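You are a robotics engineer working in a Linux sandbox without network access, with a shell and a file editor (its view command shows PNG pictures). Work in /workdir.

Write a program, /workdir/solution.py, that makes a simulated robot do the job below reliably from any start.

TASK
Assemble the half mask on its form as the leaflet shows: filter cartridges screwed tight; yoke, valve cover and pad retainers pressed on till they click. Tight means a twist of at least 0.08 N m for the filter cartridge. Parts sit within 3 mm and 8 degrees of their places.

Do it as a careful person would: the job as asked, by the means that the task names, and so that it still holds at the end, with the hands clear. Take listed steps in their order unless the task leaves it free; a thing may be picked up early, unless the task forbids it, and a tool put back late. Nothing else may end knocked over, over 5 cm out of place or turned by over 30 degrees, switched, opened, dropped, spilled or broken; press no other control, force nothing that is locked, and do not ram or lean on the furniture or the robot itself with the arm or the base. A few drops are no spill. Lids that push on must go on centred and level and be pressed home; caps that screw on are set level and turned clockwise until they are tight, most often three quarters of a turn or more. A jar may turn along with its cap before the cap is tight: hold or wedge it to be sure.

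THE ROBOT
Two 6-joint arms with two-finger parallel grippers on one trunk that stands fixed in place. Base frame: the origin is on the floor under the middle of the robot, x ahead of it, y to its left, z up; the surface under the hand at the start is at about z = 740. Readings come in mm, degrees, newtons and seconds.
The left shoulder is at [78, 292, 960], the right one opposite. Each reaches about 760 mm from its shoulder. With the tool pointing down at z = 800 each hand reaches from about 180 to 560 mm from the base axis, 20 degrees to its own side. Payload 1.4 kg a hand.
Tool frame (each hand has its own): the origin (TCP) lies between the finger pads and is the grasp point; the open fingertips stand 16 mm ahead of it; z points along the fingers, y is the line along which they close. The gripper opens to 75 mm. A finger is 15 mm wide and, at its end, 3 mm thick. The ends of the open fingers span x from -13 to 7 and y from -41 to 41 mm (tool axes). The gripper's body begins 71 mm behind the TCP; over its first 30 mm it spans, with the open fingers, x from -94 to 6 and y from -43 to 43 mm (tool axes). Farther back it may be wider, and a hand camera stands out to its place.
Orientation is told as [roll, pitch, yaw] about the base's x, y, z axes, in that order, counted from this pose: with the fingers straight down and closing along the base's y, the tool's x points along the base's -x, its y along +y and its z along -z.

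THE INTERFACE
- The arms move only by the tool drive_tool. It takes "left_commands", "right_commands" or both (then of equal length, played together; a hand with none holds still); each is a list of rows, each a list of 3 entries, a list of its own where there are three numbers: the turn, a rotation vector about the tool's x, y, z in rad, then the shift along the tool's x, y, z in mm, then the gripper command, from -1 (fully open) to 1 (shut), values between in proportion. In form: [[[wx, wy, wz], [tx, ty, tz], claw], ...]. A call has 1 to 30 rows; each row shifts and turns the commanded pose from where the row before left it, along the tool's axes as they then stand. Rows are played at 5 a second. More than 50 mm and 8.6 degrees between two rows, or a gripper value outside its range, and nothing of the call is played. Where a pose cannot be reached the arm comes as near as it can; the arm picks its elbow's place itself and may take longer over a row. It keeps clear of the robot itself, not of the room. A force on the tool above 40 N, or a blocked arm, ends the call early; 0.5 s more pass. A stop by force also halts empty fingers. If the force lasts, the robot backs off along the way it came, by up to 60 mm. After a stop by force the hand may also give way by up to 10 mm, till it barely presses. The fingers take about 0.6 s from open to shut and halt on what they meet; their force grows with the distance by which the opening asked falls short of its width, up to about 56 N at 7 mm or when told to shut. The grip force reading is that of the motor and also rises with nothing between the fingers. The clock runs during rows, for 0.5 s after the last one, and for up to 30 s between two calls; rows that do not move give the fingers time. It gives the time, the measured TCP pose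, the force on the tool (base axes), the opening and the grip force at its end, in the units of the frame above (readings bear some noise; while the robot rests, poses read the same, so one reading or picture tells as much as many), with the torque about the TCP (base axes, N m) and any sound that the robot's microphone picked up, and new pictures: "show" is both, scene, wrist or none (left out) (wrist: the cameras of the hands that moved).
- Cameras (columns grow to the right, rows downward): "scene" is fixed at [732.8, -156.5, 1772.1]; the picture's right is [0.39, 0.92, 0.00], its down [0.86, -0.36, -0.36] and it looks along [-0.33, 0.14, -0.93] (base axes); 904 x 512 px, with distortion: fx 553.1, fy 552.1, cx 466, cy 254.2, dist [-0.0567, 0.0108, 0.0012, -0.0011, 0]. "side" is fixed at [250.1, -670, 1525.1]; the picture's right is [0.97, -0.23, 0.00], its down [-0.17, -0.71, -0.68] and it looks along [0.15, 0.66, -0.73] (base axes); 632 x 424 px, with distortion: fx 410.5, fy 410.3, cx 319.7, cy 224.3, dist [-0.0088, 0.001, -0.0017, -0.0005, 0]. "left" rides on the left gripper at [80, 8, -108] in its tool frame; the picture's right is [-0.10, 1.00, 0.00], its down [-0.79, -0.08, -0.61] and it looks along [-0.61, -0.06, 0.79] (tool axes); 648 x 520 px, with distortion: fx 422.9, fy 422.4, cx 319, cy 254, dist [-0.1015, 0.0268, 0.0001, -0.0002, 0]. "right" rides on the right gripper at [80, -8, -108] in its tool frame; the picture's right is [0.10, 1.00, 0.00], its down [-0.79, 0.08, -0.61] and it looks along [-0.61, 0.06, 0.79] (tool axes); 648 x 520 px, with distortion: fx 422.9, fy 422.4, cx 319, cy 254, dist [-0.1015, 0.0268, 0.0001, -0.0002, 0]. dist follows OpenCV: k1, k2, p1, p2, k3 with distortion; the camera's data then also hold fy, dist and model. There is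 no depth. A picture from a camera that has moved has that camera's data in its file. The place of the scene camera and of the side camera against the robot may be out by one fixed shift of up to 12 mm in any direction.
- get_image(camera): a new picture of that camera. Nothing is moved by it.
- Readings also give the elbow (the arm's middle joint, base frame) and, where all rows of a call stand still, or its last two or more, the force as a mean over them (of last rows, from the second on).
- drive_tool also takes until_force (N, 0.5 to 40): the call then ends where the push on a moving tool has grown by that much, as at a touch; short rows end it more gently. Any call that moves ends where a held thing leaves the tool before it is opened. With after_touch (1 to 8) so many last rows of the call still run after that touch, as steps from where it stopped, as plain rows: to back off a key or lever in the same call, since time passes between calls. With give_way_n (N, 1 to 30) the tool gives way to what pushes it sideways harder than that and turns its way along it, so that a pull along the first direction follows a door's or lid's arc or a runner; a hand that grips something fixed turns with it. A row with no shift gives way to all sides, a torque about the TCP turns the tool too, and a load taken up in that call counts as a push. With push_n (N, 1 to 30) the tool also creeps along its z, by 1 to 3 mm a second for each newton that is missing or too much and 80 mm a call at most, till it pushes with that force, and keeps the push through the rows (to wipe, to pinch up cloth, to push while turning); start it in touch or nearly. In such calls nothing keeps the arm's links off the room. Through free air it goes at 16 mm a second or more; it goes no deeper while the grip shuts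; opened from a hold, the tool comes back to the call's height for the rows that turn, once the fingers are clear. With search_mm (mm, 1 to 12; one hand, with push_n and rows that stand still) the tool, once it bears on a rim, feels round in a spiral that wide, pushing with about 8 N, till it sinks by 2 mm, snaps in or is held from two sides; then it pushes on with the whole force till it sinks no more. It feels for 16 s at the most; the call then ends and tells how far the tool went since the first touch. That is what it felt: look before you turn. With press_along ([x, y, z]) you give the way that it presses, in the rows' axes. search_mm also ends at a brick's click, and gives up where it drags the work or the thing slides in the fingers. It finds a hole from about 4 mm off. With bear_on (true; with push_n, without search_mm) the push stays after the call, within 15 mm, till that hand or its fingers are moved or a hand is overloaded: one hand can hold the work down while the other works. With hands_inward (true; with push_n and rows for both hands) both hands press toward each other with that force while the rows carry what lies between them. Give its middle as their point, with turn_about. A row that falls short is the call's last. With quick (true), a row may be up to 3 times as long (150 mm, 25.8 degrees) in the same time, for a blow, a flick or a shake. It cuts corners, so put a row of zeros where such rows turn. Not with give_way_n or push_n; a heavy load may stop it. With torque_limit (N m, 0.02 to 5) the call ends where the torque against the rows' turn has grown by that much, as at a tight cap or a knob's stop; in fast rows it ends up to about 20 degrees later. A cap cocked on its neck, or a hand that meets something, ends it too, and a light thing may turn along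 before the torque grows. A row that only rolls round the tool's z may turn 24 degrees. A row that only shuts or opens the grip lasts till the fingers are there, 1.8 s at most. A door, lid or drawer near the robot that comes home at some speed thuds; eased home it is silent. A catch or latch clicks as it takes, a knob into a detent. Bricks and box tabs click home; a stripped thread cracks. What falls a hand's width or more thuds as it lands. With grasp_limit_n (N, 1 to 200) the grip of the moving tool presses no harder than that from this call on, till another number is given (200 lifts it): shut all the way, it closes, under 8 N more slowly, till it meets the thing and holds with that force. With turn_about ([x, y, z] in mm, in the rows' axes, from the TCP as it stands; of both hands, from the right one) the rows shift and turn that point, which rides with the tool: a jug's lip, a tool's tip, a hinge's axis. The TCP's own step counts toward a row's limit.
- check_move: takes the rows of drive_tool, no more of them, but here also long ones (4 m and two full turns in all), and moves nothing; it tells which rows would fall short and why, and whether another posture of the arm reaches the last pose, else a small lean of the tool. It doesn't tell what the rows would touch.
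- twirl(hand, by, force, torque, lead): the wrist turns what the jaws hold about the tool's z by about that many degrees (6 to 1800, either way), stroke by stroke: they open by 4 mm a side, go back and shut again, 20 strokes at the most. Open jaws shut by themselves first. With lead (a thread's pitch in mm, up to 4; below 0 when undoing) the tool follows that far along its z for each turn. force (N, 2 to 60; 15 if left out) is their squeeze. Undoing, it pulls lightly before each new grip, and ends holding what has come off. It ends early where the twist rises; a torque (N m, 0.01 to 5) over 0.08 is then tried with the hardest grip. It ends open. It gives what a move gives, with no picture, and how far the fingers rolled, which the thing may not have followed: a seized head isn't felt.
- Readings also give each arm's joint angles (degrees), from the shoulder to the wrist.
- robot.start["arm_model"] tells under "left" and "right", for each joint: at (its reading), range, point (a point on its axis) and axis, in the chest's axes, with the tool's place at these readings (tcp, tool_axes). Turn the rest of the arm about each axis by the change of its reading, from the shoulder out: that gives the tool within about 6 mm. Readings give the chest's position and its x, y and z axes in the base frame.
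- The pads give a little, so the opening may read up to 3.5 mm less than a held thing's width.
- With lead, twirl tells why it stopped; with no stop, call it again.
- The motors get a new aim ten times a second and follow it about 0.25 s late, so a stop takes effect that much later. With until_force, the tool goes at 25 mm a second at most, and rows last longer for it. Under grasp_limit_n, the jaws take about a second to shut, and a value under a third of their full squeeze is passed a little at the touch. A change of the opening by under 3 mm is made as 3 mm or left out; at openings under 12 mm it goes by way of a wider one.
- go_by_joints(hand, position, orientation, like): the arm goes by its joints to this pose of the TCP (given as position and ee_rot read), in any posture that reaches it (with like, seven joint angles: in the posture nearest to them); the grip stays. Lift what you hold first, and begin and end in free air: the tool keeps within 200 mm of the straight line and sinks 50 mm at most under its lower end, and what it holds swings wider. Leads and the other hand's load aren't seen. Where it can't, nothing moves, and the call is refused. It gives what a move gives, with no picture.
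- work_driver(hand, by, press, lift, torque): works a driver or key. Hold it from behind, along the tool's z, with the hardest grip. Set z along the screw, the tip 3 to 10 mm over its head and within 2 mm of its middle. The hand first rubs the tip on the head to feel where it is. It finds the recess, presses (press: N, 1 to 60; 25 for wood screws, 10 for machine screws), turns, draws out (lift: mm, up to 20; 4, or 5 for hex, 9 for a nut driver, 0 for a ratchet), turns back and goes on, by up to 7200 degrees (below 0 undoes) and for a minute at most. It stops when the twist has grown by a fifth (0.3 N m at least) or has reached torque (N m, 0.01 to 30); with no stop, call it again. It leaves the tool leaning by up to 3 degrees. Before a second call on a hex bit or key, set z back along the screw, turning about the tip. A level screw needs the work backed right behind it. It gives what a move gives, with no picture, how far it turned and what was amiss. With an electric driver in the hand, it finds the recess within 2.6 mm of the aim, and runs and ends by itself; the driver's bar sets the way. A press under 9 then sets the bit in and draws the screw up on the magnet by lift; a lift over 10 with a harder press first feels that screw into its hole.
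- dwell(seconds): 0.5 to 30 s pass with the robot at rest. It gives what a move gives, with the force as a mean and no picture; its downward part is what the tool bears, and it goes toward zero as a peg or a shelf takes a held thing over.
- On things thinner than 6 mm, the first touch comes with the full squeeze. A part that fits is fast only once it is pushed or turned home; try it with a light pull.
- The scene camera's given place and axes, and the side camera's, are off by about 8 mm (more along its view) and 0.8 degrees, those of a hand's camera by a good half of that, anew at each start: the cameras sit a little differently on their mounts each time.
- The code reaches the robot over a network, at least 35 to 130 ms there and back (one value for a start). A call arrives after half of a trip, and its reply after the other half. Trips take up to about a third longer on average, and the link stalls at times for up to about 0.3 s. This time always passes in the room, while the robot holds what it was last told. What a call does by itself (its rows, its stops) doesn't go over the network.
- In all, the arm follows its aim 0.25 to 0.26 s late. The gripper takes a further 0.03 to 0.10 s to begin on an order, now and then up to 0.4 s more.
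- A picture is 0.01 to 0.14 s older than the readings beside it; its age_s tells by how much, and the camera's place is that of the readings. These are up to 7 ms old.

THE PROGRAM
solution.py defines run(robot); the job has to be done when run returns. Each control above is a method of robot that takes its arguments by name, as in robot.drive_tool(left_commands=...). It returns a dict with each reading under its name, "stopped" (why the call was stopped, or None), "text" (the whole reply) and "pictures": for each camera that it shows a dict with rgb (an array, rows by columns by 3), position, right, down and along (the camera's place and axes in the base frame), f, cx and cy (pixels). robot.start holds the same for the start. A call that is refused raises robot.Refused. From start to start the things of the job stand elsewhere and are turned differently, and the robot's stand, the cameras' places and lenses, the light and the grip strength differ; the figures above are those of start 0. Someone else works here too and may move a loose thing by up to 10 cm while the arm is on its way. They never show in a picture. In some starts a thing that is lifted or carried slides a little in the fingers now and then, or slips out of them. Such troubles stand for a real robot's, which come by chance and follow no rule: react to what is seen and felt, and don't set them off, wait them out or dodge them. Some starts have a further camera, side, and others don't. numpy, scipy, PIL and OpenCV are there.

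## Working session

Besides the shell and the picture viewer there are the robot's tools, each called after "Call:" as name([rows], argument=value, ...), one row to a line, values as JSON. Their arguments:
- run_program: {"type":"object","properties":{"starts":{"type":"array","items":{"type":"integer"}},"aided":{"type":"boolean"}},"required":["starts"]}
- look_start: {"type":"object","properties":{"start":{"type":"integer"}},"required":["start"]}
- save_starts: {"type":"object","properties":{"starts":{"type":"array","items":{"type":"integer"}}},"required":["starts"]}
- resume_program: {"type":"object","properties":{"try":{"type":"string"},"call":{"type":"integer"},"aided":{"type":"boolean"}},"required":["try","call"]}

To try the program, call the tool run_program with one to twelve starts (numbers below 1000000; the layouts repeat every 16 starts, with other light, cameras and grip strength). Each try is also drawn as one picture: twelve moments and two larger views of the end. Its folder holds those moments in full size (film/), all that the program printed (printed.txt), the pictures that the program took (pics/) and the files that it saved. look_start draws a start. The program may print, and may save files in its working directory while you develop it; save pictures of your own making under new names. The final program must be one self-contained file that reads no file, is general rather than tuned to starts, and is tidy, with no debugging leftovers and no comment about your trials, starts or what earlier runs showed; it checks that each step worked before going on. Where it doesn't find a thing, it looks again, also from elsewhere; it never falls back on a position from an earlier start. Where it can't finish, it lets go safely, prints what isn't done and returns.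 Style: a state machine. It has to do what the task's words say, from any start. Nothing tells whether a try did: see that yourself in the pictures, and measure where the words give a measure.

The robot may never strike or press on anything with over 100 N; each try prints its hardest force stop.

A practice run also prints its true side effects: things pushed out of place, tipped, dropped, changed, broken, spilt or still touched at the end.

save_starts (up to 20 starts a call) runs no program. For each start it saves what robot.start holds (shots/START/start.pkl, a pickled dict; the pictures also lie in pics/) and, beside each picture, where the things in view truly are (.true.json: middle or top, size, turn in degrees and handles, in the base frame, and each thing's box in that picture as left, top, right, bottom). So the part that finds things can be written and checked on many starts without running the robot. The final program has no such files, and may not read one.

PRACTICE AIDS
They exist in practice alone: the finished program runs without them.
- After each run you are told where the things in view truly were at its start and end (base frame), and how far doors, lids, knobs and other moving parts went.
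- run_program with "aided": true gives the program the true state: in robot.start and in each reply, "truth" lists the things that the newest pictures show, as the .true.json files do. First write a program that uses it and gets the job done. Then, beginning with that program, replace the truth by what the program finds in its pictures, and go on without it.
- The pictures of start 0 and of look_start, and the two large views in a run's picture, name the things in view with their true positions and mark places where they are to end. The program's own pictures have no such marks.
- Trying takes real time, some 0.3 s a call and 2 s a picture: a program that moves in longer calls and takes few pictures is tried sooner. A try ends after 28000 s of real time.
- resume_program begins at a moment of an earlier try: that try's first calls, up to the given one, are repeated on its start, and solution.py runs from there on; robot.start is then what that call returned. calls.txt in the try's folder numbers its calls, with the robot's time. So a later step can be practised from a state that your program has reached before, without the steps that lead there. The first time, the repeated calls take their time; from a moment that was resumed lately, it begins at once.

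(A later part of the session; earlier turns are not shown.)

```bash
cd /workdir/dev; cat src/s65_search.py src/s70_bench.py
```

```text
# ---------------------------------------------------------------- finding things by their colours

# Lack of green, warmth and brightness (logarithms, against the table beside it): means, then spreads.
PAINTS = {
    "table": ((0, 0, -0.1), (0.04, 0.12, 0.45)),
    "white": ((0.095, 0.025, 0.38), (0.045, 0.07, 0.2)),
    "paper": ((0.095, 0.02, 0.15), (0.045, 0.08, 0.45)),
    "pale": ((0.085, 0.035, 0.13), (0.045, 0.07, 0.25)),
    "grey": ((0.115, -0.015, -0.08), (0.045, 0.06, 0.25)),
    "slate": ((0.11, -0.01, -0.55), (0.05, 0.07, 0.28)),
    "black": ((0.1, 0, -1.05), (0.06, 0.08, 0.42)),
    "yellow": ((-0.35, 0.6, -0.27), (0.17, 0.24, 0.4)),
    "orange": ((0.04, 0.62, -0.4), (0.13, 0.24, 0.4)),
    "blue": ((0.11, -0.27, -0.52), (0.07, 0.16, 0.35)),
    "wood": ((0.04, 0.36, -0.05), (0.08, 0.13, 0.35)),
}


def circle(radius, z, count=16, at=(0, 0)):
    angle = np.arange(count) * 2 * np.pi / count
    return np.c_[at[0] + radius * np.cos(angle), at[1] + radius * np.sin(angle), np.full(count, z)]


def frame(length, width, z):
    corners = np.array([(length, width, z), (-length, width, z), (-length, -width, z), (length, -width, z)], float)
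    return np.vstack([np.linspace(a, b, 7, endpoint=False) for a, b in zip(corners, np.roll(corners, -1, 0))])


def strips(rises, offsets):
    return np.array([UPSLOPE * max(s, 0) + X * min(s, 0) + Y * y for s in rises for y in offsets])


def oval(length, width, z):
    return np.c_[egg(length, width)[::4], np.full(24, z)]


# For each kind: patches of points with their paint. The first marks its middle, the last lies round it.
PATCHES = {
    FORM: [("wood", np.vstack([circle(20, 40), oval(52, 42, 20)])), ("slate", np.vstack([frame(88, 78, 10), oval(78, 68, 10)])),
           ("table", frame(104, 94, 0))],
    LEAFLET: [("paper", strips((8, 30, 60, 90), np.linspace(-200, 200, 9))),
              ("table", np.vstack([strips((-8, -20, -32), np.linspace(-200, 200, 7)), strips((0, 12), (-245, -222, 222, 245))]))],
    FACEPIECE: [("grey", np.vstack([circle(8, 55), oval(30, 24, 54), oval(52, 44, 47)])),
                ("slate", np.vstack([circle(5.5, 63, 8, at) for at in PORTS.values()])), ("table", oval(76, 66, 0))],
    YOKE: [("black", np.linspace((-44, 0, 9), (44, 0, 9), 16)), ("table", frame(54, 16, 3))],
    OUTLET: [("orange", np.vstack([circle(2, 6, 4), circle(6, 2, 8)])), ("table", circle(17, 0))],
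    INLET: [("yellow", np.vstack([circle(2, 6, 4), circle(6, 2, 8)])), ("table", circle(17, 0))],
    COVER: [("black", np.vstack([circle(6, 24, 6), circle(15, 22)])), ("table", circle(26, 0))],
    CARTRIDGE: [("slate", np.vstack([circle(6, 32, 6), circle(15, 32)])), ("pale", circle(25.5, 33)), ("table", circle(36, 12))],
    PAD: [("white", np.vstack([circle(7, 10, 6), circle(18, 10)])), ("table", circle(29, 0))],
    RETAINER: [("blue", np.vstack([circle(8, 13, 8), circle(25, 12)])), ("table", circle(37, 0))],
}


class Survey:
    """A picture of the table, with its colours told against the table's own."""

    STEP = 3.0
    GRID = np.stack(np.meshgrid(np.arange(180, 880, STEP), np.arange(-760, 660, STEP), indexing="ij"), -1)

    def __init__(self, picture, table):
        self.picture, self.table, self.back = picture, table, inv(picture.pose)
        red, green, blue = np.moveaxis(np.log(picture.rgb + 4), -1, 0)
        tone = np.dstack([(red + blue) / 2 - green, (red - blue) / 2, (red + green + blue) / 3])
        samples, shown = self.level(tone, 0)
        samples = samples[shown]
        usual = np.percentile(samples, (30, 50, 50), 0).diagonal() if len(samples) else np.zeros(3)
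        for width in (0.05, 0.03, 0.02):
            weights = np.exp(-0.5 * (((samples - usual) / (width, 2 * width, 20 * width)) ** 2).sum(-1))
            usual = (weights @ samples + usual) / (weights.sum() + 1)
        size, local = int(55 * picture.focal[0] / (picture.pose[2, 3] - table)), usual
        for width in (0.035, 0.025):
            bare = np.exp(-0.5 * (((tone - local) / (width, 2 * width, 16 * width)) ** 2).sum(-1)) * (picture.blocked == 0)
            sums = cv2.blur(cv2.blur(np.dstack([bare[..., None] * tone, bare]), (2 * size + 1,) * 2), (size + 1,) * 2)
            local = (sums[..., :3] + 0.02 * usual) / (sums[..., 3:] + 0.02)
        self.paints = {name: np.exp(-0.5 * (((tone - local - mean) / width) ** 2).sum(-1)).astype(np.float32)
                       for name, (mean, width) in PAINTS.items()}

    def level(self, image, height):
        """An image laid on the grid at a height over the table, and which of its cells show."""
        seen = apply(self.back, np.dstack([self.GRID, np.full(self.GRID.shape[:2], self.table + height)]))
        return self.picture.sample(self.picture.project(seen), image), self.picture.shows(seen)

    def seeds(self, kind):
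        """Places where there is a patch of a kind's main paint, of about its size."""
        paint, points = PATCHES[kind][0]
        image, shown = self.level(self.paints[paint], points[:, 2].mean())
        size = np.sqrt(points[:, :2].var(0).prod() ** 0.5 + 30) / self.STEP
        inner, outer = (cv2.GaussianBlur(image * shown, (0, 0), k * size) for k in (1, 2.2))
        response = inner - outer
        peaks = (response == ndimage.maximum_filter(response, 7)) & (response > 0.04)
        return self.GRID[peaks][np.argsort(-response[peaks])[:10]]

    def scores(self, kind, places, yaw):
        """How well a kind, turned by a yaw, matches at each of the places: from 0 to 1."""
        R, patches, score = rot(Z * yaw * DEG), PATCHES[kind], 1.0
        for paint, points in patches:
            if paint == "table":
                points = points[~kind.shape.hides(points + (0, 0, 0.5), (self.picture.pose[:3, 3] - places.mean(0)) @ R)]
            seen = apply(self.back, places[:, None] + points @ R.T)
            shown, pixels = self.picture.shows(seen), self.picture.project(seen)
            shares = shown / np.maximum(shown.sum(1, keepdims=True), 0.85 * len(points))
            score = score * (self.picture.sample(pixels, self.paints[paint]) * shares).sum(1)
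        spill = (self.picture.sample(pixels, self.paints[patches[0][0]]) * shares).sum(1)
        return score ** (2 / len(patches)) * (1 - spill) ** 3

    def match(self, kind, at):
        """The best score of a kind near a place, and its pose. The leaflet faces the robot."""
        grid = np.stack(np.meshgrid(*[np.linspace(-1, 1, 9)] * 2), -1).reshape(-1, 2)
        reach = {LEAFLET: 170, YOKE: 30}.get(kind, 0.25 * kind.radius + 3)
        yaws = np.arange(-24, 25, 12) if kind is LEAFLET else np.arange(0, max(kind.period, 1), 12)
        for narrowing in (1, 3, 9):
            places = np.c_[at + grid * reach / narrowing, np.full(len(grid), self.table)]
            scores = np.array([self.scores(kind, places, yaw) for yaw in yaws])
            turn, place = np.unravel_index(scores.argmax(), scores.shape)
            at, yaw = places[place, :2], yaws[turn]
            yaws = yaw + np.unique(np.arange(-2, 3) * 4 / narrowing * bool(kind.period))
            if scores.max() < 0.05:
                break
        return scores.max(), upright((*at, self.table), yaw)

    def find(self, kinds):
        matches = [Sighting(*self.match(kind, at), kind, self.picture) for kind in kinds for at in self.seeds(kind)]
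        return [sighting for sighting in matches if sighting.score > 0.2]

    def extent(self):
        """How far the bare table is seen to go to each side."""
        bare, shown = self.level(self.paints["table"], 0)
        y = self.GRID[0, ndimage.binary_opening((bare > 0.8) & shown, np.ones((20, 4))).any(0), 1]
        return {hand: (side * y).max(initial=0) for hand, side in SIDE.items()}

    def openness(self):
        """How far (mm) the table is seen to be bare round each cell of the grid."""
        bare, shown = self.level(self.paints["table"], 0)
        return (ndimage.distance_transform_edt((cv2.blur(bare, (3, 3)) > 0.15) & shown) * self.STEP).astype(np.float32)

    def clutter(self, things):
        """Lumps for whatever else lies on the table near these things."""
        bare, shown = self.level(self.paints["table"], 0)
        taken = cv2.blur(((bare < 0.05) & shown).astype(np.float32), (5, 5))[::5, ::5] > 0.6
        cells = self.GRID[::5, ::5][taken]
        points = np.c_[cells, np.full(len(cells), -1e3), np.zeros(len(cells))]
        gaps = [(clearances(points, t.kind.lumps_at(t.place)), 15 + 0.7 * t.kind.height) for t in things]
        keep = np.all([gap > own for gap, own in gaps], 0) & np.any([gap < 170 for gap, _ in gaps], 0)
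        return [(x, y, 0, 0, 0, 12, self.table + 28) for x, y in cells[keep]]


Sighting = collections.namedtuple("Sighting", "score place kind picture")


def covers(kind, T, point):
    """Whether a point lies well within the footprint of a thing at T."""
    return clearances(np.array([(*point[:2], -1e3, 0)]), kind.lumps_at(T))[0] < 10 - 0.1 * kind.radius


def distinct(sightings):
    """The sightings that no surer one contradicts, the surest first."""
    kept = []
    for new in sorted(sightings, key=lambda sighting: -sighting.score):
        if not any(covers(a.kind, a.place, b.place[:3, 3]) for old in kept for a, b in ((old, new), (new, old))):
            kept.append(new)
    return kept


# ---------------------------------------------------------------- looking, reaching and carrying

class Bench:
    """The two arms at the table, with everything that is known to stand on it."""

    STAND = [(0, 0, 0, 168, 435, 0, 858), (60, 300, 0, 0, 0, 50, 1010), (60, -300, 0, 0, 0, 50, 1010)]
    CRUISE = 82.0

    def __init__(self, robot, kinds):
        self.robot, self.room = robot, Map()
        readings = dict(robot.start)
        self.arms = {hand: Arm(robot, readings, self.room, hand) for hand in SIDE}
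        self.things, self.clutter, self.mirages = [Thing(kind, self.room) for kind in kinds], None, []
        self.extent = {hand: 420.0 for hand in SIDE}
        self.openness = self.read_table(self.scene(robot.start)).openness()

    def all(self, kind, *states):
        return [thing for thing in self.things if thing.kind is kind and (thing.state in states or not states)]

    # ---- free space

    def lumps(self, without=()):
        """All obstacles. There may be a wall wherever the table is not known to go on."""
        walls = [(500, side * (self.extent[hand] + 175), 0, 900, 200, 0, 3000) for hand, side in SIDE.items()]
        return np.vstack(self.STAND + walls + (self.clutter or []) + [t.kind.lumps_at(t.place) for t in self.things if t.standing and t not in without])

    def room_for(self, arm, poses, width, without=(), load=None):
        """Clearance (mm) of the hand, and of what it holds, at each pose. The fingertips may come down to the table."""
        points = hand_points(arm.hand, width)
        spheres = carried(poses, points if load is None else np.vstack([points, load]))
        lumps = self.lumps(without)
        middle, size = poses[:, :2, 3].mean(0), np.ptp(poses[:, :2, 3], axis=0).max() + 260
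        near = np.hypot(*(lumps[:, :2] - middle).T) < size + np.hypot(*lumps[:, 3:5].T) + lumps[:, 5]
        lumps = np.vstack([self.STAND, lumps[near]])
        gaps = np.concatenate([clearances(part, lumps).min(-1) for part in np.array_split(spheres, len(poses) // 60 + 1)])
        upper = points[:, 2] < -30
        return np.minimum(gaps, (spheres[:, :len(points)][:, upper, 2] - points[upper, 3]).min(-1) - self.room.table)

    def comfort(self, arm, poses, width, without=(), rise=30.0):
        """How well an arm takes each pose and comes down to it; below zero where it cannot."""
        above = poses.copy()
        above[:, 2, 3] += rise
        free = np.minimum(arm.slack(poses), arm.slack(above) + 1.5) - 2
        score, fit = np.full(len(poses), -99.0), free > 0
        if fit.any():
            gap = np.minimum(self.room_for(arm, poses[fit], width, without), self.room_for(arm, above[fit], width, without)) - 3
            least, roll = np.minimum(free[fit], gap * 1.5), joints_for(arm.hand, poses[fit])[:, 5]
            score[fit] = np.where(least > 0, 1 + 14 * np.tanh(least / 14) + 4 * np.exp(-(roll / 60) ** 2), -99)
        return score

    def way(self, arm, T, without=(), speed=40.0):
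        """Joint angles that lead to a pose by rising, swinging over at a safe height and coming down; None if there is no free way."""
        start, load = arm.tool, arm.load_points()
        points = np.vstack([hand_points(arm.hand, arm.width), load])

        def via(end, height, inward):
            spheres = carried(end, points)
            lift = Z * max(0.0, self.room.table + height - (spheres[:, 2] - spheres[:, 3]).min())
            out = unit((end[:3, 3] - waist(arm.hand)) * (1, 1, 0))
            options = [turned(moved(end, lift - out * inward), np.cross(out, Z) * lean * DEG, end[:3, 3] + lift) for lean in (0, 15, 30)]
            options += [moved(end, lift - out * back) for back in (15, 30, 60, 100)]
            return next((V for V in options if arm.slack(V) > 0.5), None)

        best = (-np.inf, None)
        for height, inward in itertools.product((self.CRUISE, 125, 160, 200), (0, -40, 50)):
            first, last = via(start, height, inward), via(T, height, inward)
            if first is None or last is None:
                continue
            qa, qb = joints_for(arm.hand, first), joints_for(arm.hand, last)
            over = qa + (qb - qa) * eased(int(max(apart(first, last)[0], 5 * np.abs(qb - qa).max()) / speed * 1.3) + 1)[:, None]
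            up = arm.line(start, first, 25)
            path = np.vstack([up, over, arm.line(last, T, 25)])
            if np.isnan(path).any():
                continue
            poses = np.array([chain(arm.hand, q)[0] for q in path])
            if arm.slack(poses).min() < min(0, arm.slack(start) - 1, arm.slack(T) - 1):
                continue
            ends = self.room_for(arm, np.array([start, T]), arm.width, without, load)
            wanted = np.min([gap - 2 + 0.15 * np.linalg.norm(poses[:, :3, 3] - end[:3, 3], axis=1) for gap, end in zip(ends, (start, T))], 0)
            spheres = carried(poses[len(up):][:len(over)], points)
            margin = min((self.room_for(arm, poses, arm.width, without, load) - np.minimum(wanted, 22)).min(),
                         (spheres[..., 2] - spheres[..., 3]).min() - self.room.table - self.CRUISE + 10)
            best = max(best, (margin, path), key=lambda option: option[0])
            if margin >= 0:
                break
        return best[1] if best[0] > -8 else None

    def travel(self, arm, T):
        way = self.way(arm, T)
        if way is None:
            raise Trouble("there is no free way")
        arm.go(way)

    def approach(self, arm, T, height):
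        """Travel to a height over a pose, or as near to that height as the arm reaches."""
        heights = [h for h in np.linspace(height, min(height, 20), 8) if arm.slack(raised(T, h)) > 0.5]
        if not heights:
            raise Trouble("a pose is out of reach")
        self.travel(arm, raised(T, heights[0]))

    def back_off(self, arm):
        """Rise from whatever the hand may touch."""
        arm.drift = np.eye(4)
        heights = [h for h in (30, 20, 10) if arm.slack(raised(arm.tool, h)) > 0]
        if heights and arm.tool[2, 3] < self.room.table + 150:
            arm.move(raised(arm.tool, heights[0]), speed=6)

    def park(self, arm, aside=390):
        T = pose((225, min(aside, self.extent[arm.hand] - 125) * SIDE[arm.hand], 960), leaning(0, 5))
        if apart(arm.tool, T)[0] > 25:
            self.travel(arm, T)

    def use(self, arm):
        """An arm, with the other one out of its way."""
        self.park(next(other for other in self.arms.values() if other is not arm))
        return arm

    def nearest_arm(self, point):
        return self.arms["left" if point[1] > 0 else "right"]

    def look_at(self, arm, point, turn=0.0, distance=300.0):
        """Bring a hand's camera to face a point from about that far, and take a picture; None if it cannot."""
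        bearing = bearing_of(point - waist(arm.hand))
        options = [(leaning(bearing + turn * k, tilt), distance * far) for far in (1, 1.2, 1.5) for k in (1, 0.5, 0) for tilt in (5, 15, 25, -10, -25)]
        poses = np.array([pose(point - R @ (arm.eye[:3, 3] + far * np.array([-0.45, 0, 0.89])), R) for R, far in options])
        usable = (arm.slack(poses) > 6) & (self.room_for(arm, poses, 75) > 25) & (poses[:, 2, 3] > self.room.table + 95)
        self.use(arm).grip(75)
        way = next((way for way in (self.way(arm, T) for T in poses[usable][:4]) if way is not None), None)
        if way is None:
            return None
        arm.go(way)
        return arm.view()

    # ---- sight

    def hiders(self, view, arm, thing, T):
        """Other things that may stand between the camera and a thing at T (camera frame)."""
        back = inv(arm.seen_tool() @ view.tool)
        others = [(t.kind, back @ t.place) for t in self.things if t is not thing and t.standing and t.kind.shape.solids]
        if arm.load and arm.load is not thing:
            others.append((arm.load.kind, inv(view.tool) @ arm.in_hand))

        def in_the_way(kind, place):
            (a, ra), (b, rb) = [(apply(P, Z * k.height / 2), np.hypot(k.radius, k.height / 2)) for k, P in ((kind, place), (thing.kind, T))]
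            da, db = np.linalg.norm(a), np.linalg.norm(b)
            return da - ra < db + rb and np.arccos(np.clip(a @ b / da / db, -1, 1)) < ra / da + rb / db

        return [(kind.shape, place) for kind, place in others if in_the_way(kind, place)]

    def fit(self, arm, view, thing, turn=0.0):
        """Fit a standing thing in a hand's picture, near where the map has it."""
        T, S, _ = self.room.predict(view, thing.slot)
        search = int(np.clip(3 * np.sqrt(S[3, 3] + S[4, 4]) * view.focal[0] / max(T[2, 3], 60), 6, 70))
        hiders, fits = self.hiders(view, arm, thing, T), []
        for reaches in ((7, 4, 3), (22, 16, 11, 7, 4, 3))[:1 + (search > 25)]:
            fits.append(Fit(view, thing.kind.shape, T @ upright((0, 0, 0), turn), S, search, hiders, reaches=reaches))
            if fits[0].score > 0.82:
                break
        return max(fits, key=lambda fit: fit.score)

    def see(self, arm, view, thing):
        """A good fit of a standing thing, which also corrects the map and the arm's drift; else None."""
        fit = self.fit(arm, view, thing)
        if fit.score < (0.42 if thing.state == "fixed" and thing.kind.radius > 25 else 0.55) or fit.count < 20 or fit.surprise > 6:
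            return None
        self.room.learn(view, thing.slot, fit)
        arm.drift = thing.place @ inv(fit.T) @ inv(self.room.camera(view))
        return fit

    def see_anew(self, arm, view, thing):
        """See a loose thing that may have been shifted a little, or whose turn may have been misjudged."""
        thing.loosen(4)
        if thing.kind.period and self.fit(arm, view, thing).score < 0.62:
            place = thing.place
            thing.stands(place, 10)
            scores = {}
            for turn in sorted(np.arange(-thing.kind.period / 2, thing.kind.period / 2, 15), key=lambda turn: (abs(wrap(turn, 90)) > 20, abs(turn))):
                scores[turn] = self.fit(arm, view, thing, turn).score
                if scores[turn] > 0.68:
                    break
            thing.stands(place @ upright((0, 0, 0), max(scores, key=scores.get)), 10)
        return self.see(arm, view, thing)

    def see_all(self, arm, view):
        """See whatever stands well inside a picture, the largest first; gives the things that were seen."""
        found = []
        for thing in sorted((t for t in self.things if t.standing and t.kind is not LEAFLET), key=lambda t: -t.kind.radius):
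            seen = apply(inv(self.room.camera(view)) @ thing.place, circle(0.7 * thing.kind.radius, 0))
            if view.shows(seen).mean() > 0.7 and seen[:, 2].mean() < 450 and self.see(arm, view, thing):
                found.append(thing)
        return found

    def see_load(self, arm, view):
        """Fit the held thing, which tells how it lies in the hand. A slip makes for a wider search."""
        kind, back = arm.load.kind, inv(view.tool)
        hiders, best = self.hiders(view, arm, arm.load, back @ arm.in_hand), None
        for guess, shift, turn in ((arm.gripped, 0.7, 2), (arm.in_hand, 2, 5), (arm.in_hand, 5, 10)):
            T = back @ guess
            S = spread(T, shift, np.multiply((1, 1, bool(kind.period)), turn))
            fits = [Fit(view, shape, T, S, int(7 * shift), hiders, back @ arm.in_hand, (7, 4, 3) if shift < 1 else (12, 8, 5, 3)) for shape in arm.shapes]
            fit, shape = max(zip(fits, arm.shapes), key=lambda pair: pair[0].score)
            if fit.count >= 15 and fit.score > (best.score + 0.06 if best else 0.5):
                best, arm.shapes = fit, [shape]
                if shift > 1:
                    arm.gripped = view.tool @ fit.T
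            if best and best.score > 0.62 and best.surprise < 3:
                break
        if best:
            arm.in_hand = view.tool @ best.T
        return best

    # ---- finding

    def scene(self, reply):
        """The scene camera's picture in a reply, with the arms marked."""
        picture = Picture(reply["pictures"]["scene"])
        picture.pose = stepped(picture.pose, self.room.state[Map.SCENE])
        for arm in self.arms.values():
            picture.mask_balls(arm_balls(arm.hand, arm.q, arm.width))
        return picture

    def read_table(self, picture):
        survey = Survey(picture, self.room.table)
        self.extent = {hand: max(far, self.extent[hand]) for hand, far in survey.extent().items()}
        return survey

    def pictures(self):
        """Ever more pictures of the table: the scene camera's with the arms here and there, then the hands'."""
        for aside in (390, 170):
            for arm in self.arms.values():
                self.park(arm, aside)
            yield self.scene(self.robot.get_image(camera="scene"))
        for y, x in itertools.product((420, 140, -140, -420), (360, 620)):
            view = self.look_at(self.nearest_arm((x, y)), np.array([x, y, self.room.table]), distance=380)
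            if view:
                view.pose = self.room.camera(view)
                yield view

    def survey(self, needed):
        """Find the things that are not fixed yet; look on from elsewhere while one of the `needed` kinds is short."""
        sought, sightings, first = [t for t in self.things if t.state in ("missing", "loose")], [], None
        kinds = list(dict.fromkeys(t.kind for t in sought))
        for count, picture in enumerate(self.pictures()):
            survey = self.read_table(picture)
            sightings = distinct(sightings + [s for s in survey.find(kinds) if self.believable(s)])
            first = first or survey
            sure = [s.kind for s in sightings if s.score > (0.45, 0.3, 0.25)[min(count, 2)]]
            if all(sure.count(kind) >= sum(t.kind is kind for t in sought) for kind in (kinds if count == 0 else needed)):
                break
        for kind in kinds:
            things = [t for t in sought if t.kind is kind]
            self.assign(things, [s for s in sightings if s.kind is kind][:len(things)])
        self.openness = first.openness()
        if self.clutter is None:
            standing = [t for t in self.things if t.standing]
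            self.clutter = first.clutter(standing)
            self.extent = {hand: max([far] + [SIDE[hand] * t.place[1, 3] + 130 for t in standing]) for hand, far in self.extent.items()}

    def believable(self, sighting):
        at = sighting.place[:3, 3]
        fixtures = [t for t in self.things if t.state == "fixed" and t.kind in (FORM, LEAFLET)]
        return not any(covers(t.kind, t.place, at) for t in fixtures) and \
            sum(kind is sighting.kind and np.linalg.norm(spot - at) < 25 for kind, spot in self.mirages) < 2

    def assign(self, things, sightings):
        """Things that are sighted where the map has them stay; the others take the remaining sightings."""
        for thing in list(things):
            same = [s for s in sightings if thing.standing and apart(s.place, thing.place)[0] < 12]
            if same:
                things.remove(thing)
                sightings.remove(same[0])
        for thing, sighting in itertools.zip_longest(things, sightings):
            if sighting is None:
                thing.state = "missing"
            else:
                by_hand = sighting.picture.tool is not None
                thing.stands(sighting.place, 12 if by_hand else 4, state="fixed" if thing.kind in (FORM, LEAFLET) else "loose")
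                if not by_hand:
                    self.room.tie_to_scene(thing.slot, sighting.picture.pose)
```

```bash
cd /workdir/dev; cat src/s80_plan.py src/s25_parts.py src/s10_math.py
```

```text
# ---------------------------------------------------------------- choosing grips and ways

class Seat:
    """Where a part belongs, in the frame of the thing that takes it (mm).

    `mouth` and `rest` are heights over the seat: where the two first meet, and where the part lies before it is made fast.
    A press-on part is pushed with the fingertips `span` apart."""

    def __init__(self, kind, base, at, mouth, rest=0.0, yaw=0.0, within=0.7, span=None, screwed=False, leans=(0,)):
        self.kind, self.base, self.local, self.mouth, self.rest = kind, base, upright(at, yaw), mouth, rest
        self.within, self.span, self.screwed, self.leans = within, span, screwed, leans
        self.part, self.hold, self.pressed, self.done, self.troubles = None, None, False, False, 0

    @property
    def place(self):
        return self.base.part.place @ self.local


Carry = collections.namedtuple("Carry", "score arm grip spot", defaults=(-99.0, None, 0, None))


def opening(width):
    return min(75.0, width + 23)


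def grip_comforts(bench, arm, thing, place, without=(), leans=(0,)):
    """The comfort of each of a thing's grips with it at `place`, or rolled about its own x by one of the `leans`."""
    kind, scores = thing.kind, np.full(len(thing.kind.grips), -99.0)
    for width, lean in itertools.product(np.unique(kind.widths), leans):
        some = kind.widths == width
        poses = place @ pose(turn=rot(X * lean * DEG)) @ kind.grips[some]
        scores[some] = np.maximum(scores[some], bench.comfort(arm, poses, opening(width), [thing, *without]) - 0.4 * abs(lean))
    return scores


def arrivals(kind, comforts):
    """For each grip, the best comfort at a goal over the turns that make no difference to the part; `comforts` is given the turn."""
    if kind.period:
        return np.max([comforts(upright((0, 0, 0), turn)) for turn in np.arange(0, 360, kind.period)], 0)
    return np.tile(comforts(np.eye(4)).reshape(len(Kind.AROUND), -1).max(0), len(Kind.AROUND))


def best_carry(kind, takes, gives, steepness):
    """The best arm and grip from each arm's comforts at both ends; tilts over 30 degrees cost by `steepness`."""
    best = Carry()
    for arm in takes:
        take, give = takes[arm], gives[arm]
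        score = np.minimum(take, give) + 0.25 * (take + give) - kind.costs - 0.12 * np.abs(kind.tilts - 12) - steepness * np.maximum(kind.tilts - 30, 0) ** 2
        score[np.minimum(take, give) < 0] = -99
        best = max(best, Carry(score.max(), arm, score.argmax()), key=lambda carry: carry.score)
    return best


def free_spots(bench, thing, near):
    """Places on the bare table with room for a thing, the handiest first."""
    x, y = np.mgrid[280:481:25, -330:331:30].reshape(2, -1)
    gaps = clearances(np.c_[x, y, np.full(len(x), -1e3), np.full(len(x), thing.kind.radius)], bench.lumps([thing]))
    bare = ndimage.map_coordinates(bench.openness, (np.c_[x, y] - Survey.GRID[0, 0]).T / Survey.STEP, order=1) - thing.kind.radius
    handy = np.minimum(gaps, 55) - 100 * (bare < 5) - 0.12 * np.abs(x - 380) - 0.08 * np.hypot(x - near[0], y - near[1]) - 0.1 * np.maximum(np.abs(y) - 120, 0)
    spots = []
    for k in np.argsort(-handy):
        if gaps[k] > 14 and all(np.hypot(x[k] - a, y[k] - b) > 70 for a, b, _ in spots):
            spots.append((x[k], y[k], bench.room.table))
    return spots


def plan_carry(bench, thing, seat):
    """The carry that brings a thing to its seat, or else to a spot on the table from which it will go there well."""
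    kind, arms = thing.kind, bench.arms.values()
    takes = {arm: grip_comforts(bench, arm, thing, thing.place) for arm in arms}
    gives = {arm: arrivals(kind, lambda turn: grip_comforts(bench, arm, thing, seat.place @ turn, [seat.base.part], seat.leans)) for arm in arms}
    best, ideal = best_carry(kind, takes, gives, 0.04), best_carry(kind, gives, gives, 0.04).score
    if max(take.max() for take in takes.values()) < 0:
        return best
    for at, yaw in itertools.product(free_spots(bench, thing, seat.place[:2, 3])[:5], np.arange(0, max(kind.period, 1), 30)):
        if best.score > min(12, ideal - 9):
            break
        spot = upright(at, yaw_of(seat.place) + wrap(yaw * 7 % max(kind.period, 1)))
        there = {arm: grip_comforts(bench, arm, thing, spot) for arm in arms}
        onward = best_carry(kind, there, gives, 0.04)
        first = best_carry(kind, takes, {arm: arrivals(kind, lambda turn: there[arm] if np.allclose(turn, np.eye(4)) else
                                                       grip_comforts(bench, arm, thing, spot @ turn)) for arm in arms}, 0.0)
        score = min(first.score + 6, onward.score - 5)
        if score > best.score:
            best = first._replace(score=score, spot=spot)
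    return best


def plan_stance(bench, arm, goal, without, leans=(0,), any_turn=False):
    """How the held part is best turned and rolled as it comes down on a goal, given how it lies in the hand; None if it cannot."""
    kind = arm.load.kind
    turns = np.arange(0, 360, 5 if any_turn or not kind.period else kind.period)
    stances = np.array([upright((0, 0, 0), turn) @ pose(turn=rot(X * lean * DEG)) for lean in leans for turn in turns])
    scores = bench.comfort(arm, goal @ stances @ inv(arm.in_hand), arm.width + 10, without) - 0.4 * np.repeat(np.abs(leans), len(turns))
    return stances[scores.argmax()] if scores.max() > -20 else None


def plan_rest(bench, arm, spot):
    """The pose in which the held part is let go at a spot: on the table, or just over it if the hand cannot come lower."""
    for height, any_turn in itertools.product((0, 3, 6, 10), (False, True)):
        stance = plan_stance(bench, arm, raised(spot, height), [], any_turn=any_turn)
        if stance is not None:
            return raised(spot, height) @ stance
    return None


def plan_spot(bench, arm):
    """A spot on the table where the held part can be set down."""
    for at in free_spots(bench, arm.load, arm.tool[:2, 3]):
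        if plan_rest(bench, arm, upright(at)) is not None:
            return upright(at)
    raise Trouble(f"there is no room for the {arm.load.kind.name}")


def plan_drag(bench, thing):
    """The arm, the tool's pose with the shut fingertips just behind a thing, and the shift by which they draw it to a handier place.
    The yoke is drawn by its nearer end, which also swings it round."""
    kind, middle, options = thing.kind, thing.place[:3, 3], []
    lumps, shares = bench.lumps([thing]), np.linspace(0, 1, 8)[:, None]
    for arm, angle, length in itertools.product(bench.arms.values(), np.arange(0, 360, 20), (45, 75)):
        way = rot(Z * angle * DEG)[:, 0]
        gaps = clearances(np.c_[(middle + shares * length * way)[:, :2], np.full(8, -1e3), np.full(8, kind.radius)], lumps)
        if gaps.min() > min(gaps[0] - 2, 5):
            options.append((0.3 * min(gaps[-1], 30) - 0.15 * abs(np.hypot(*(middle + length * way - waist(arm.hand))[:2]) - 400), arm, way, length))
    leans = np.array(list(itertools.product((-20, 0, 20), range(5, 66, 3), range(-60, 61, 30))))
    for _, arm, way, length in sorted(options, key=lambda option: -option[0])[:14]:
        out, lengthwise = middle - waist(arm.hand), thing.place[:3, 0]
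        anchor, half = (middle - 25 * np.copysign(1, lengthwise @ out) * lengthwise, 10) if kind is YOKE else (middle, kind.radius)
        axes = [leaning(bearing_of(out) + turn, tilt) @ rot(Z * roll * DEG) for turn, tilt, roll in leans]
        for behind in np.arange(7, 45, 6):
            poses = np.array([pose(anchor - (half + behind) * way + 4 * Z - R @ TIP, R) for R in axes])
            scores = bench.comfort(arm, poses, 0, rise=20) - np.abs(leans) @ (0.1, 0.15, 0.1)
            T, shift = poses[scores.argmax()], (behind + length) * way
            if scores.max() > -90 and bench.comfort(arm, np.array([moved(T, step) for step in shares * shift]), 0, [thing], rise=20).min() > 0:
                return arm, T, shift
    raise Trouble(f"the {kind.name} is out of reach")


def plan_push(bench, point, span, without, facing=None):
    """The arm and the tool's axes for pushing down on a point, as upright as can be; if given, near the azimuth `facing`."""
    best = (-np.inf, None, None)
    for arm in bench.arms.values():
        bearing = bearing_of(point - waist(arm.hand))
        azimuths = bearing + np.arange(-40, 41, 5)
        for tilt in np.arange(4, 50, 2):
            poses = np.array([pose(point - R @ TIP, R) for R in (leaning(azimuth, tilt) for azimuth in azimuths)])
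            scores = np.minimum(bench.comfort(arm, poses, span, without, rise=20), 11) - 0.8 * tilt - 0.08 * np.abs(azimuths - bearing)
            if facing is not None:
                scores -= 0.6 * np.maximum(np.abs(wrap(azimuths - facing)) - 12, 0)
            best = max(best, (scores.max(), arm, poses[scores.argmax(), :3, :3]), key=lambda option: option[0])
    if best[0] < -90:
        raise Trouble("no hand can push there")
    return best[1:]


def plan_strokes(bench, thing):
    """The arm, the tilt and the arc of azimuths (first, last) over which a cartridge is turned at one grip."""
    azimuths, best = np.arange(-120, 120, 3.0), (0, None)
    for arm, tilt in itertools.product(bench.arms.values(), np.arange(10, 46, 5)):
        poses = np.array([pose(thing.place[:3, 3]) @ thing.kind.grip(0, 0, azimuth, tilt) for azimuth in azimuths])
        arcs, count = ndimage.label(bench.comfort(arm, poses, 68, [thing], rise=10) > 7)
        for arc in (azimuths[arcs == k + 1] for k in range(count)):
            half = min(np.ptp(arc), 96) / 2
            best = max(best, (2 * half - 0.6 * tilt, arm, tilt, arc.mean() + half, arc.mean() - half), key=lambda option: option[0])
    if best[1] is None:
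        raise Trouble("no hand can turn it")
    return best[1:]


# ---------------------------------------------------------------- the parts (origin under the middle, mm)

PORTS = {"left": (2.0, 40.0), "right": (2.0, -40.0), "chin": (-40.0, 0.0)}
LUG = (41.0, 0.0)
PLATE = np.array([95.0, 85.0, 10.0])
UPSLOPE = np.array([0.485, 0.0, 0.875])


def egg(length, width):
    t = np.linspace(0, 2 * np.pi, 96, endpoint=False)
    return np.c_[length * np.cos(t), width * np.sin(t) * (1 - 0.258 * np.cos(t))]


def loft(shape, base, scales, heights):
    """Adds a solid whose sections are scaled copies of `base`, and gives its rings."""
    angles, radii = np.arctan2(base[:, 1], base[:, 0]), np.hypot(*base.T)

    def inside(p):
        limit = np.interp(np.arctan2(p[..., 1], p[..., 0]), angles, radii, period=2 * np.pi)
        return np.hypot(p[..., 0], p[..., 1]) < limit * np.interp(p[..., 2] + 0.5, heights, scales, left=0, right=0) - 0.6

    shape.solids.append(inside)
    return np.array([np.c_[base * k, np.full(len(base), z)] for k, z in zip(scales, heights)])


def dome(shape, base, foot, height, squareness):
    t = np.linspace(0, 1.45, 16)
    return loft(shape, base, np.cos(t) ** squareness[0], foot + height * np.sin(t) ** squareness[1])


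def seam(shape, ring, hue, out):
    tangents = unit(np.roll(ring, -1, 0) - np.roll(ring, 1, 0))
    face = unit(np.cross(tangents, Z) + 0.12 * Z)
    shape.edge(ring, tangents, face, face, hue, out)


def facepiece_shape():
    shape, base, u = Shape(), egg(67.2, 57.16), np.linspace(0, 1, 14)
    skirt = loft(shape, base, 1 - 0.112 * u + 0.11 * u * (1 - u), 40.7 * u)
    shape.surface(skirt[1:], "teal")
    seam(shape, skirt[-1], "teal", Z)
    shape.surface(dome(shape, 0.888 * base, 40.7, 14.45, (0.3, 1.15)), "any", weight=0.4)
    for at in PORTS.values():
        shape.tube(19, 30, 58.4, at)
        shape.tube(15, 40, 62.6, at)
        shape.tube(15, 40, 66.4, at, inner=11.2)
        shape.ring(9.48, 62.6, (0, 1), (0, 1), "dark", at, out=(1, 0))
        shape.ring(11.2, 66.63, (0, 1), (-1, 0), "dark", at, out=(1, 0))
        shape.ring(15, 66.4, (0, 1), (1, 0), "any", at)
        shape.ring(18.97, 58.4, (0, 1), (1, 0), "any", at)
        shape.wall(15.03, 62, 66, "any", at)
        shape.wall(19, 46, 58.4, "any", at)
        for (along, across), end, side in itertools.product(((X, Y), (Y, X)), (-1, 1), (-1, 1)):
            middle = np.array([*at, 62.64]) + across * side * 1.24
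            shape.line(middle + along * end * 2.3, middle + along * end * 9, Z, Z, "dark", out=-across * side)
    shape.box((LUG[0] - 3.26, -7.73, 45), (LUG[0] + 3.26, 7.73, 62.1), "any", weight=1.5)
    return shape


def form_shape():
    shape = Shape()
    shape.box((-94.8, -85, 0.6), (94.8, 85, PLATE[2]), "dark", step=2.5)
    rings = dome(shape, egg(61.8, 51.4) + (0.6, 0), PLATE[2], 35.5, (0.39, 0.73))
    shape.surface(rings, "wood")
    seam(shape, rings[0], "wood", -Z)
    return shape


def leaflet_shape():
    """A card that leans back from its lower edge."""
    shape, face = Shape(), np.cross(UPSLOPE, Y)
    shape.line(-210 * Y, 210 * Y, face, face, "grey", out=-UPSLOPE, step=6)
    for side in (-Y, Y):
        shape.line(210 * side, 210 * side + 200 * UPSLOPE, face, face, "any", out=side, step=6)
    return shape


def valve_shape(hue):
    shape = Shape()
    shape.tube(10.4, 0, 0.9)
    shape.tube(4.35, 0, 15.05)
    shape.ring(10.4, 0, (1, 0), (0, -1), hue)
    shape.ring(10.4, 0.9, (1, 0), (0, 1), hue)
    shape.wall(4.45, 3, 14.5, "any")
    shape.ring(4.16, 15.05, (1, 0), (0, 1), "any")
    return shape


def can_shape(radius, height, bevel, hue, rings=()):
    shape = Shape()
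    shape.tube(radius, 0, height - bevel)
    shape.wall(radius, 0, height - 2 * bevel, hue)
    shape.ring(radius, 0, (1, 0), (0, -1), hue)
    shape.ring(radius - bevel, height - bevel, (1, 0), (0, 1), hue)
    for inner in rings:
        shape.ring(inner, height, (0, 1), (0, 1), "any", out=(1, 0), weight=0.5)
    return shape


def cartridge_shape():
    shape = Shape()
    shape.tube(18, 0, 11)
    shape.tube(26, 10.2, 31.7)
    shape.tube(28.3, 25, 30)
    shape.tube(26, 10.2, 35.6, inner=22.7)
    shape.ring(20.88, 31.65, (0, 1), (0, 1), "dark", out=(1, 0))
    shape.ring(22.64, 35.8, (0, 1), (-1, 0), "dark", out=(1, 0))
    shape.ring(25.98, 35.8, (0, 1), (1, 0), "any")
    shape.ring(28.7, 30.6, (0, 1), (1, 0), "grey", weight=0.4)
    shape.ring(26, 12.45, (1, 0), (1, 0), "magenta", out=(0, -1))
    shape.ring(26, 23.35, (1, 0), (1, 0), "magenta", out=(0, 1))
    shape.wall(26.1, 12.45, 23.35, "magenta")
    shape.ring(26.1, 10.2, (1, 0), (0, -1), "any", weight=0.5)
    shape.ring(17.95, 0, (1, 0), (0, -1), "any", weight=0.4)
    return shape


def yoke_shape():
    shape = Shape()
    for middle, half, hole, foot in ((0, (12.1, 7.33), (8.4, 3.76), 0), (-41, (5, 9.92), (1.94, 6.95), 2.3), (41, (5, 9.92), (1.94, 6.95), 2.3)):
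        low, high = (middle - half[0], -half[1], foot), (middle + half[0], half[1], 12.05)
        shape.box(low, high, "dark")
        corners = [np.array([middle + i * hole[0], j * hole[1], 12.05]) for i, j in ((-1, -1), (1, -1), (1, 1), (-1, 1))]
        for a, b in zip(corners, corners[1:] + corners[:1]):
            inward = np.cross(Z, unit(b - a))
            shape.line(a, b, Z, inward, "light", out=inward, weight=0.7)
    for end, side, (z, face) in itertools.product((-1, 1), (-1, 1), ((2.7, -Z), (12.0, Z))):
        shape.line((12.1 * end, 5.74 * side, z), (36 * end, 5.74 * side, z), side * Y, face, "dark")
    shape.block((-37, -5.74, 2.7), (37, 5.74, 12))
    return shape


# ---------------------------------------------------------------- the hand (tool frame, mm)

SIDE = {"left": 1.0, "right": -1.0}
TIP = np.array([7.0, 0.0, 16.0])


def finger_corners(width, side):
    """A finger's corners: outer edge from the base to the tip, then the pad's far edge back to the base."""
    corners = np.array([[7, 24.1, -60], [7.08, 24.08, -51], [7, 7.39, -10.66], [7, 2.69, 16],
                        [7, -0.2, 16], [-6.4, -0.14, 16], [-62.15, 2.26, -50], [-70, 3, -60], [7, 2.7, -60]])
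    corners[:, 1] = side * (width / 2 + corners[:, 1])
    return corners


def fingers_shape(hand, width):
    """The outline of the open fingers, by which a hand's camera finds its own place."""
    shape = Shape()
    for side in (-1, 1):
        c = finger_corners(width, side)
        for a, b, share, out in ((2, 1, 0.8, Y), (3, 2, 1, Y), (4, 5, 1, -Y), (5, 6, 0.6, -Y)):
            shape.line(c[a], c[a] + share * (c[b] - c[a]), X, X, "dark", out=out * side, step=1.2)
        shape.line(c[3], c[4], X, X, "dark", out=Z)
    carrier = [(6.5, SIDE[hand] * (width / 2 - inward), -62.08) for inward in (33, 20)]
    shape.line(*carrier, X, X, "dark", out=Z, step=1.2)
    return shape
import collections
import enum
import itertools

import cv2
import numpy as np
from scipy import ndimage
from scipy.spatial.transform import Rotation

# ---------------------------------------------------------------- rigid poses (4 x 4, mm)

X, Y, Z = np.eye(3)
DOWN = np.diag([-1.0, 1.0, -1.0])
DEG = np.pi / 180


def unit(v):
    return v / (np.linalg.norm(v, axis=-1, keepdims=True) + 1e-12)


def rot(vector):
    return cv2.Rodrigues(np.array(vector, float))[0]


def rotvec(matrix):
    return Rotation.from_matrix(matrix[:3, :3]).as_rotvec()


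def pose(at=(0, 0, 0), turn=np.eye(3)):
    T = np.eye(4)
    T[:3, :3], T[:3, 3] = turn, at
    return T


def upright(at, yaw=0.0):
    return pose(at, rot(Z * yaw * DEG))


def inv(T):
    return pose(-T[:3, :3].T @ T[:3, 3], T[:3, :3].T)


def apply(T, points):
    return np.asarray(points, float) @ T[:3, :3].T + T[:3, 3]


def moved(T, shift):
    return pose(T[:3, 3] + shift, T[:3, :3])


def turned(T, vector, about):
    R = rot(vector)
    return pose(about + R @ (T[:3, 3] - about), R @ T[:3, :3])


def yaw_of(T):
    return np.arctan2(T[1, 0] - T[0, 1], T[0, 0] + T[1, 1]) / DEG


def bearing_of(v):
    return np.arctan2(v[1], v[0]) / DEG


def lean_of(T):
    return np.arccos(np.clip(T[2, 2], -1, 1)) / DEG


def wrap(angle, period=360.0):
    return (angle + period / 2) % period - period / 2


def skew(v):
    return np.array([[0, -v[2], v[1]], [v[2], 0, -v[0]], [-v[1], v[0], 0]])


def nearest_rotation(matrix):
    u, _, vt = np.linalg.svd(matrix)
    return u @ vt


def swing(a, b):
    """Rotation vector of the shortest turn from direction a to direction b."""
    axis = np.cross(a, b)
    return unit(axis) * np.arctan2(np.linalg.norm(axis), a @ b)
```

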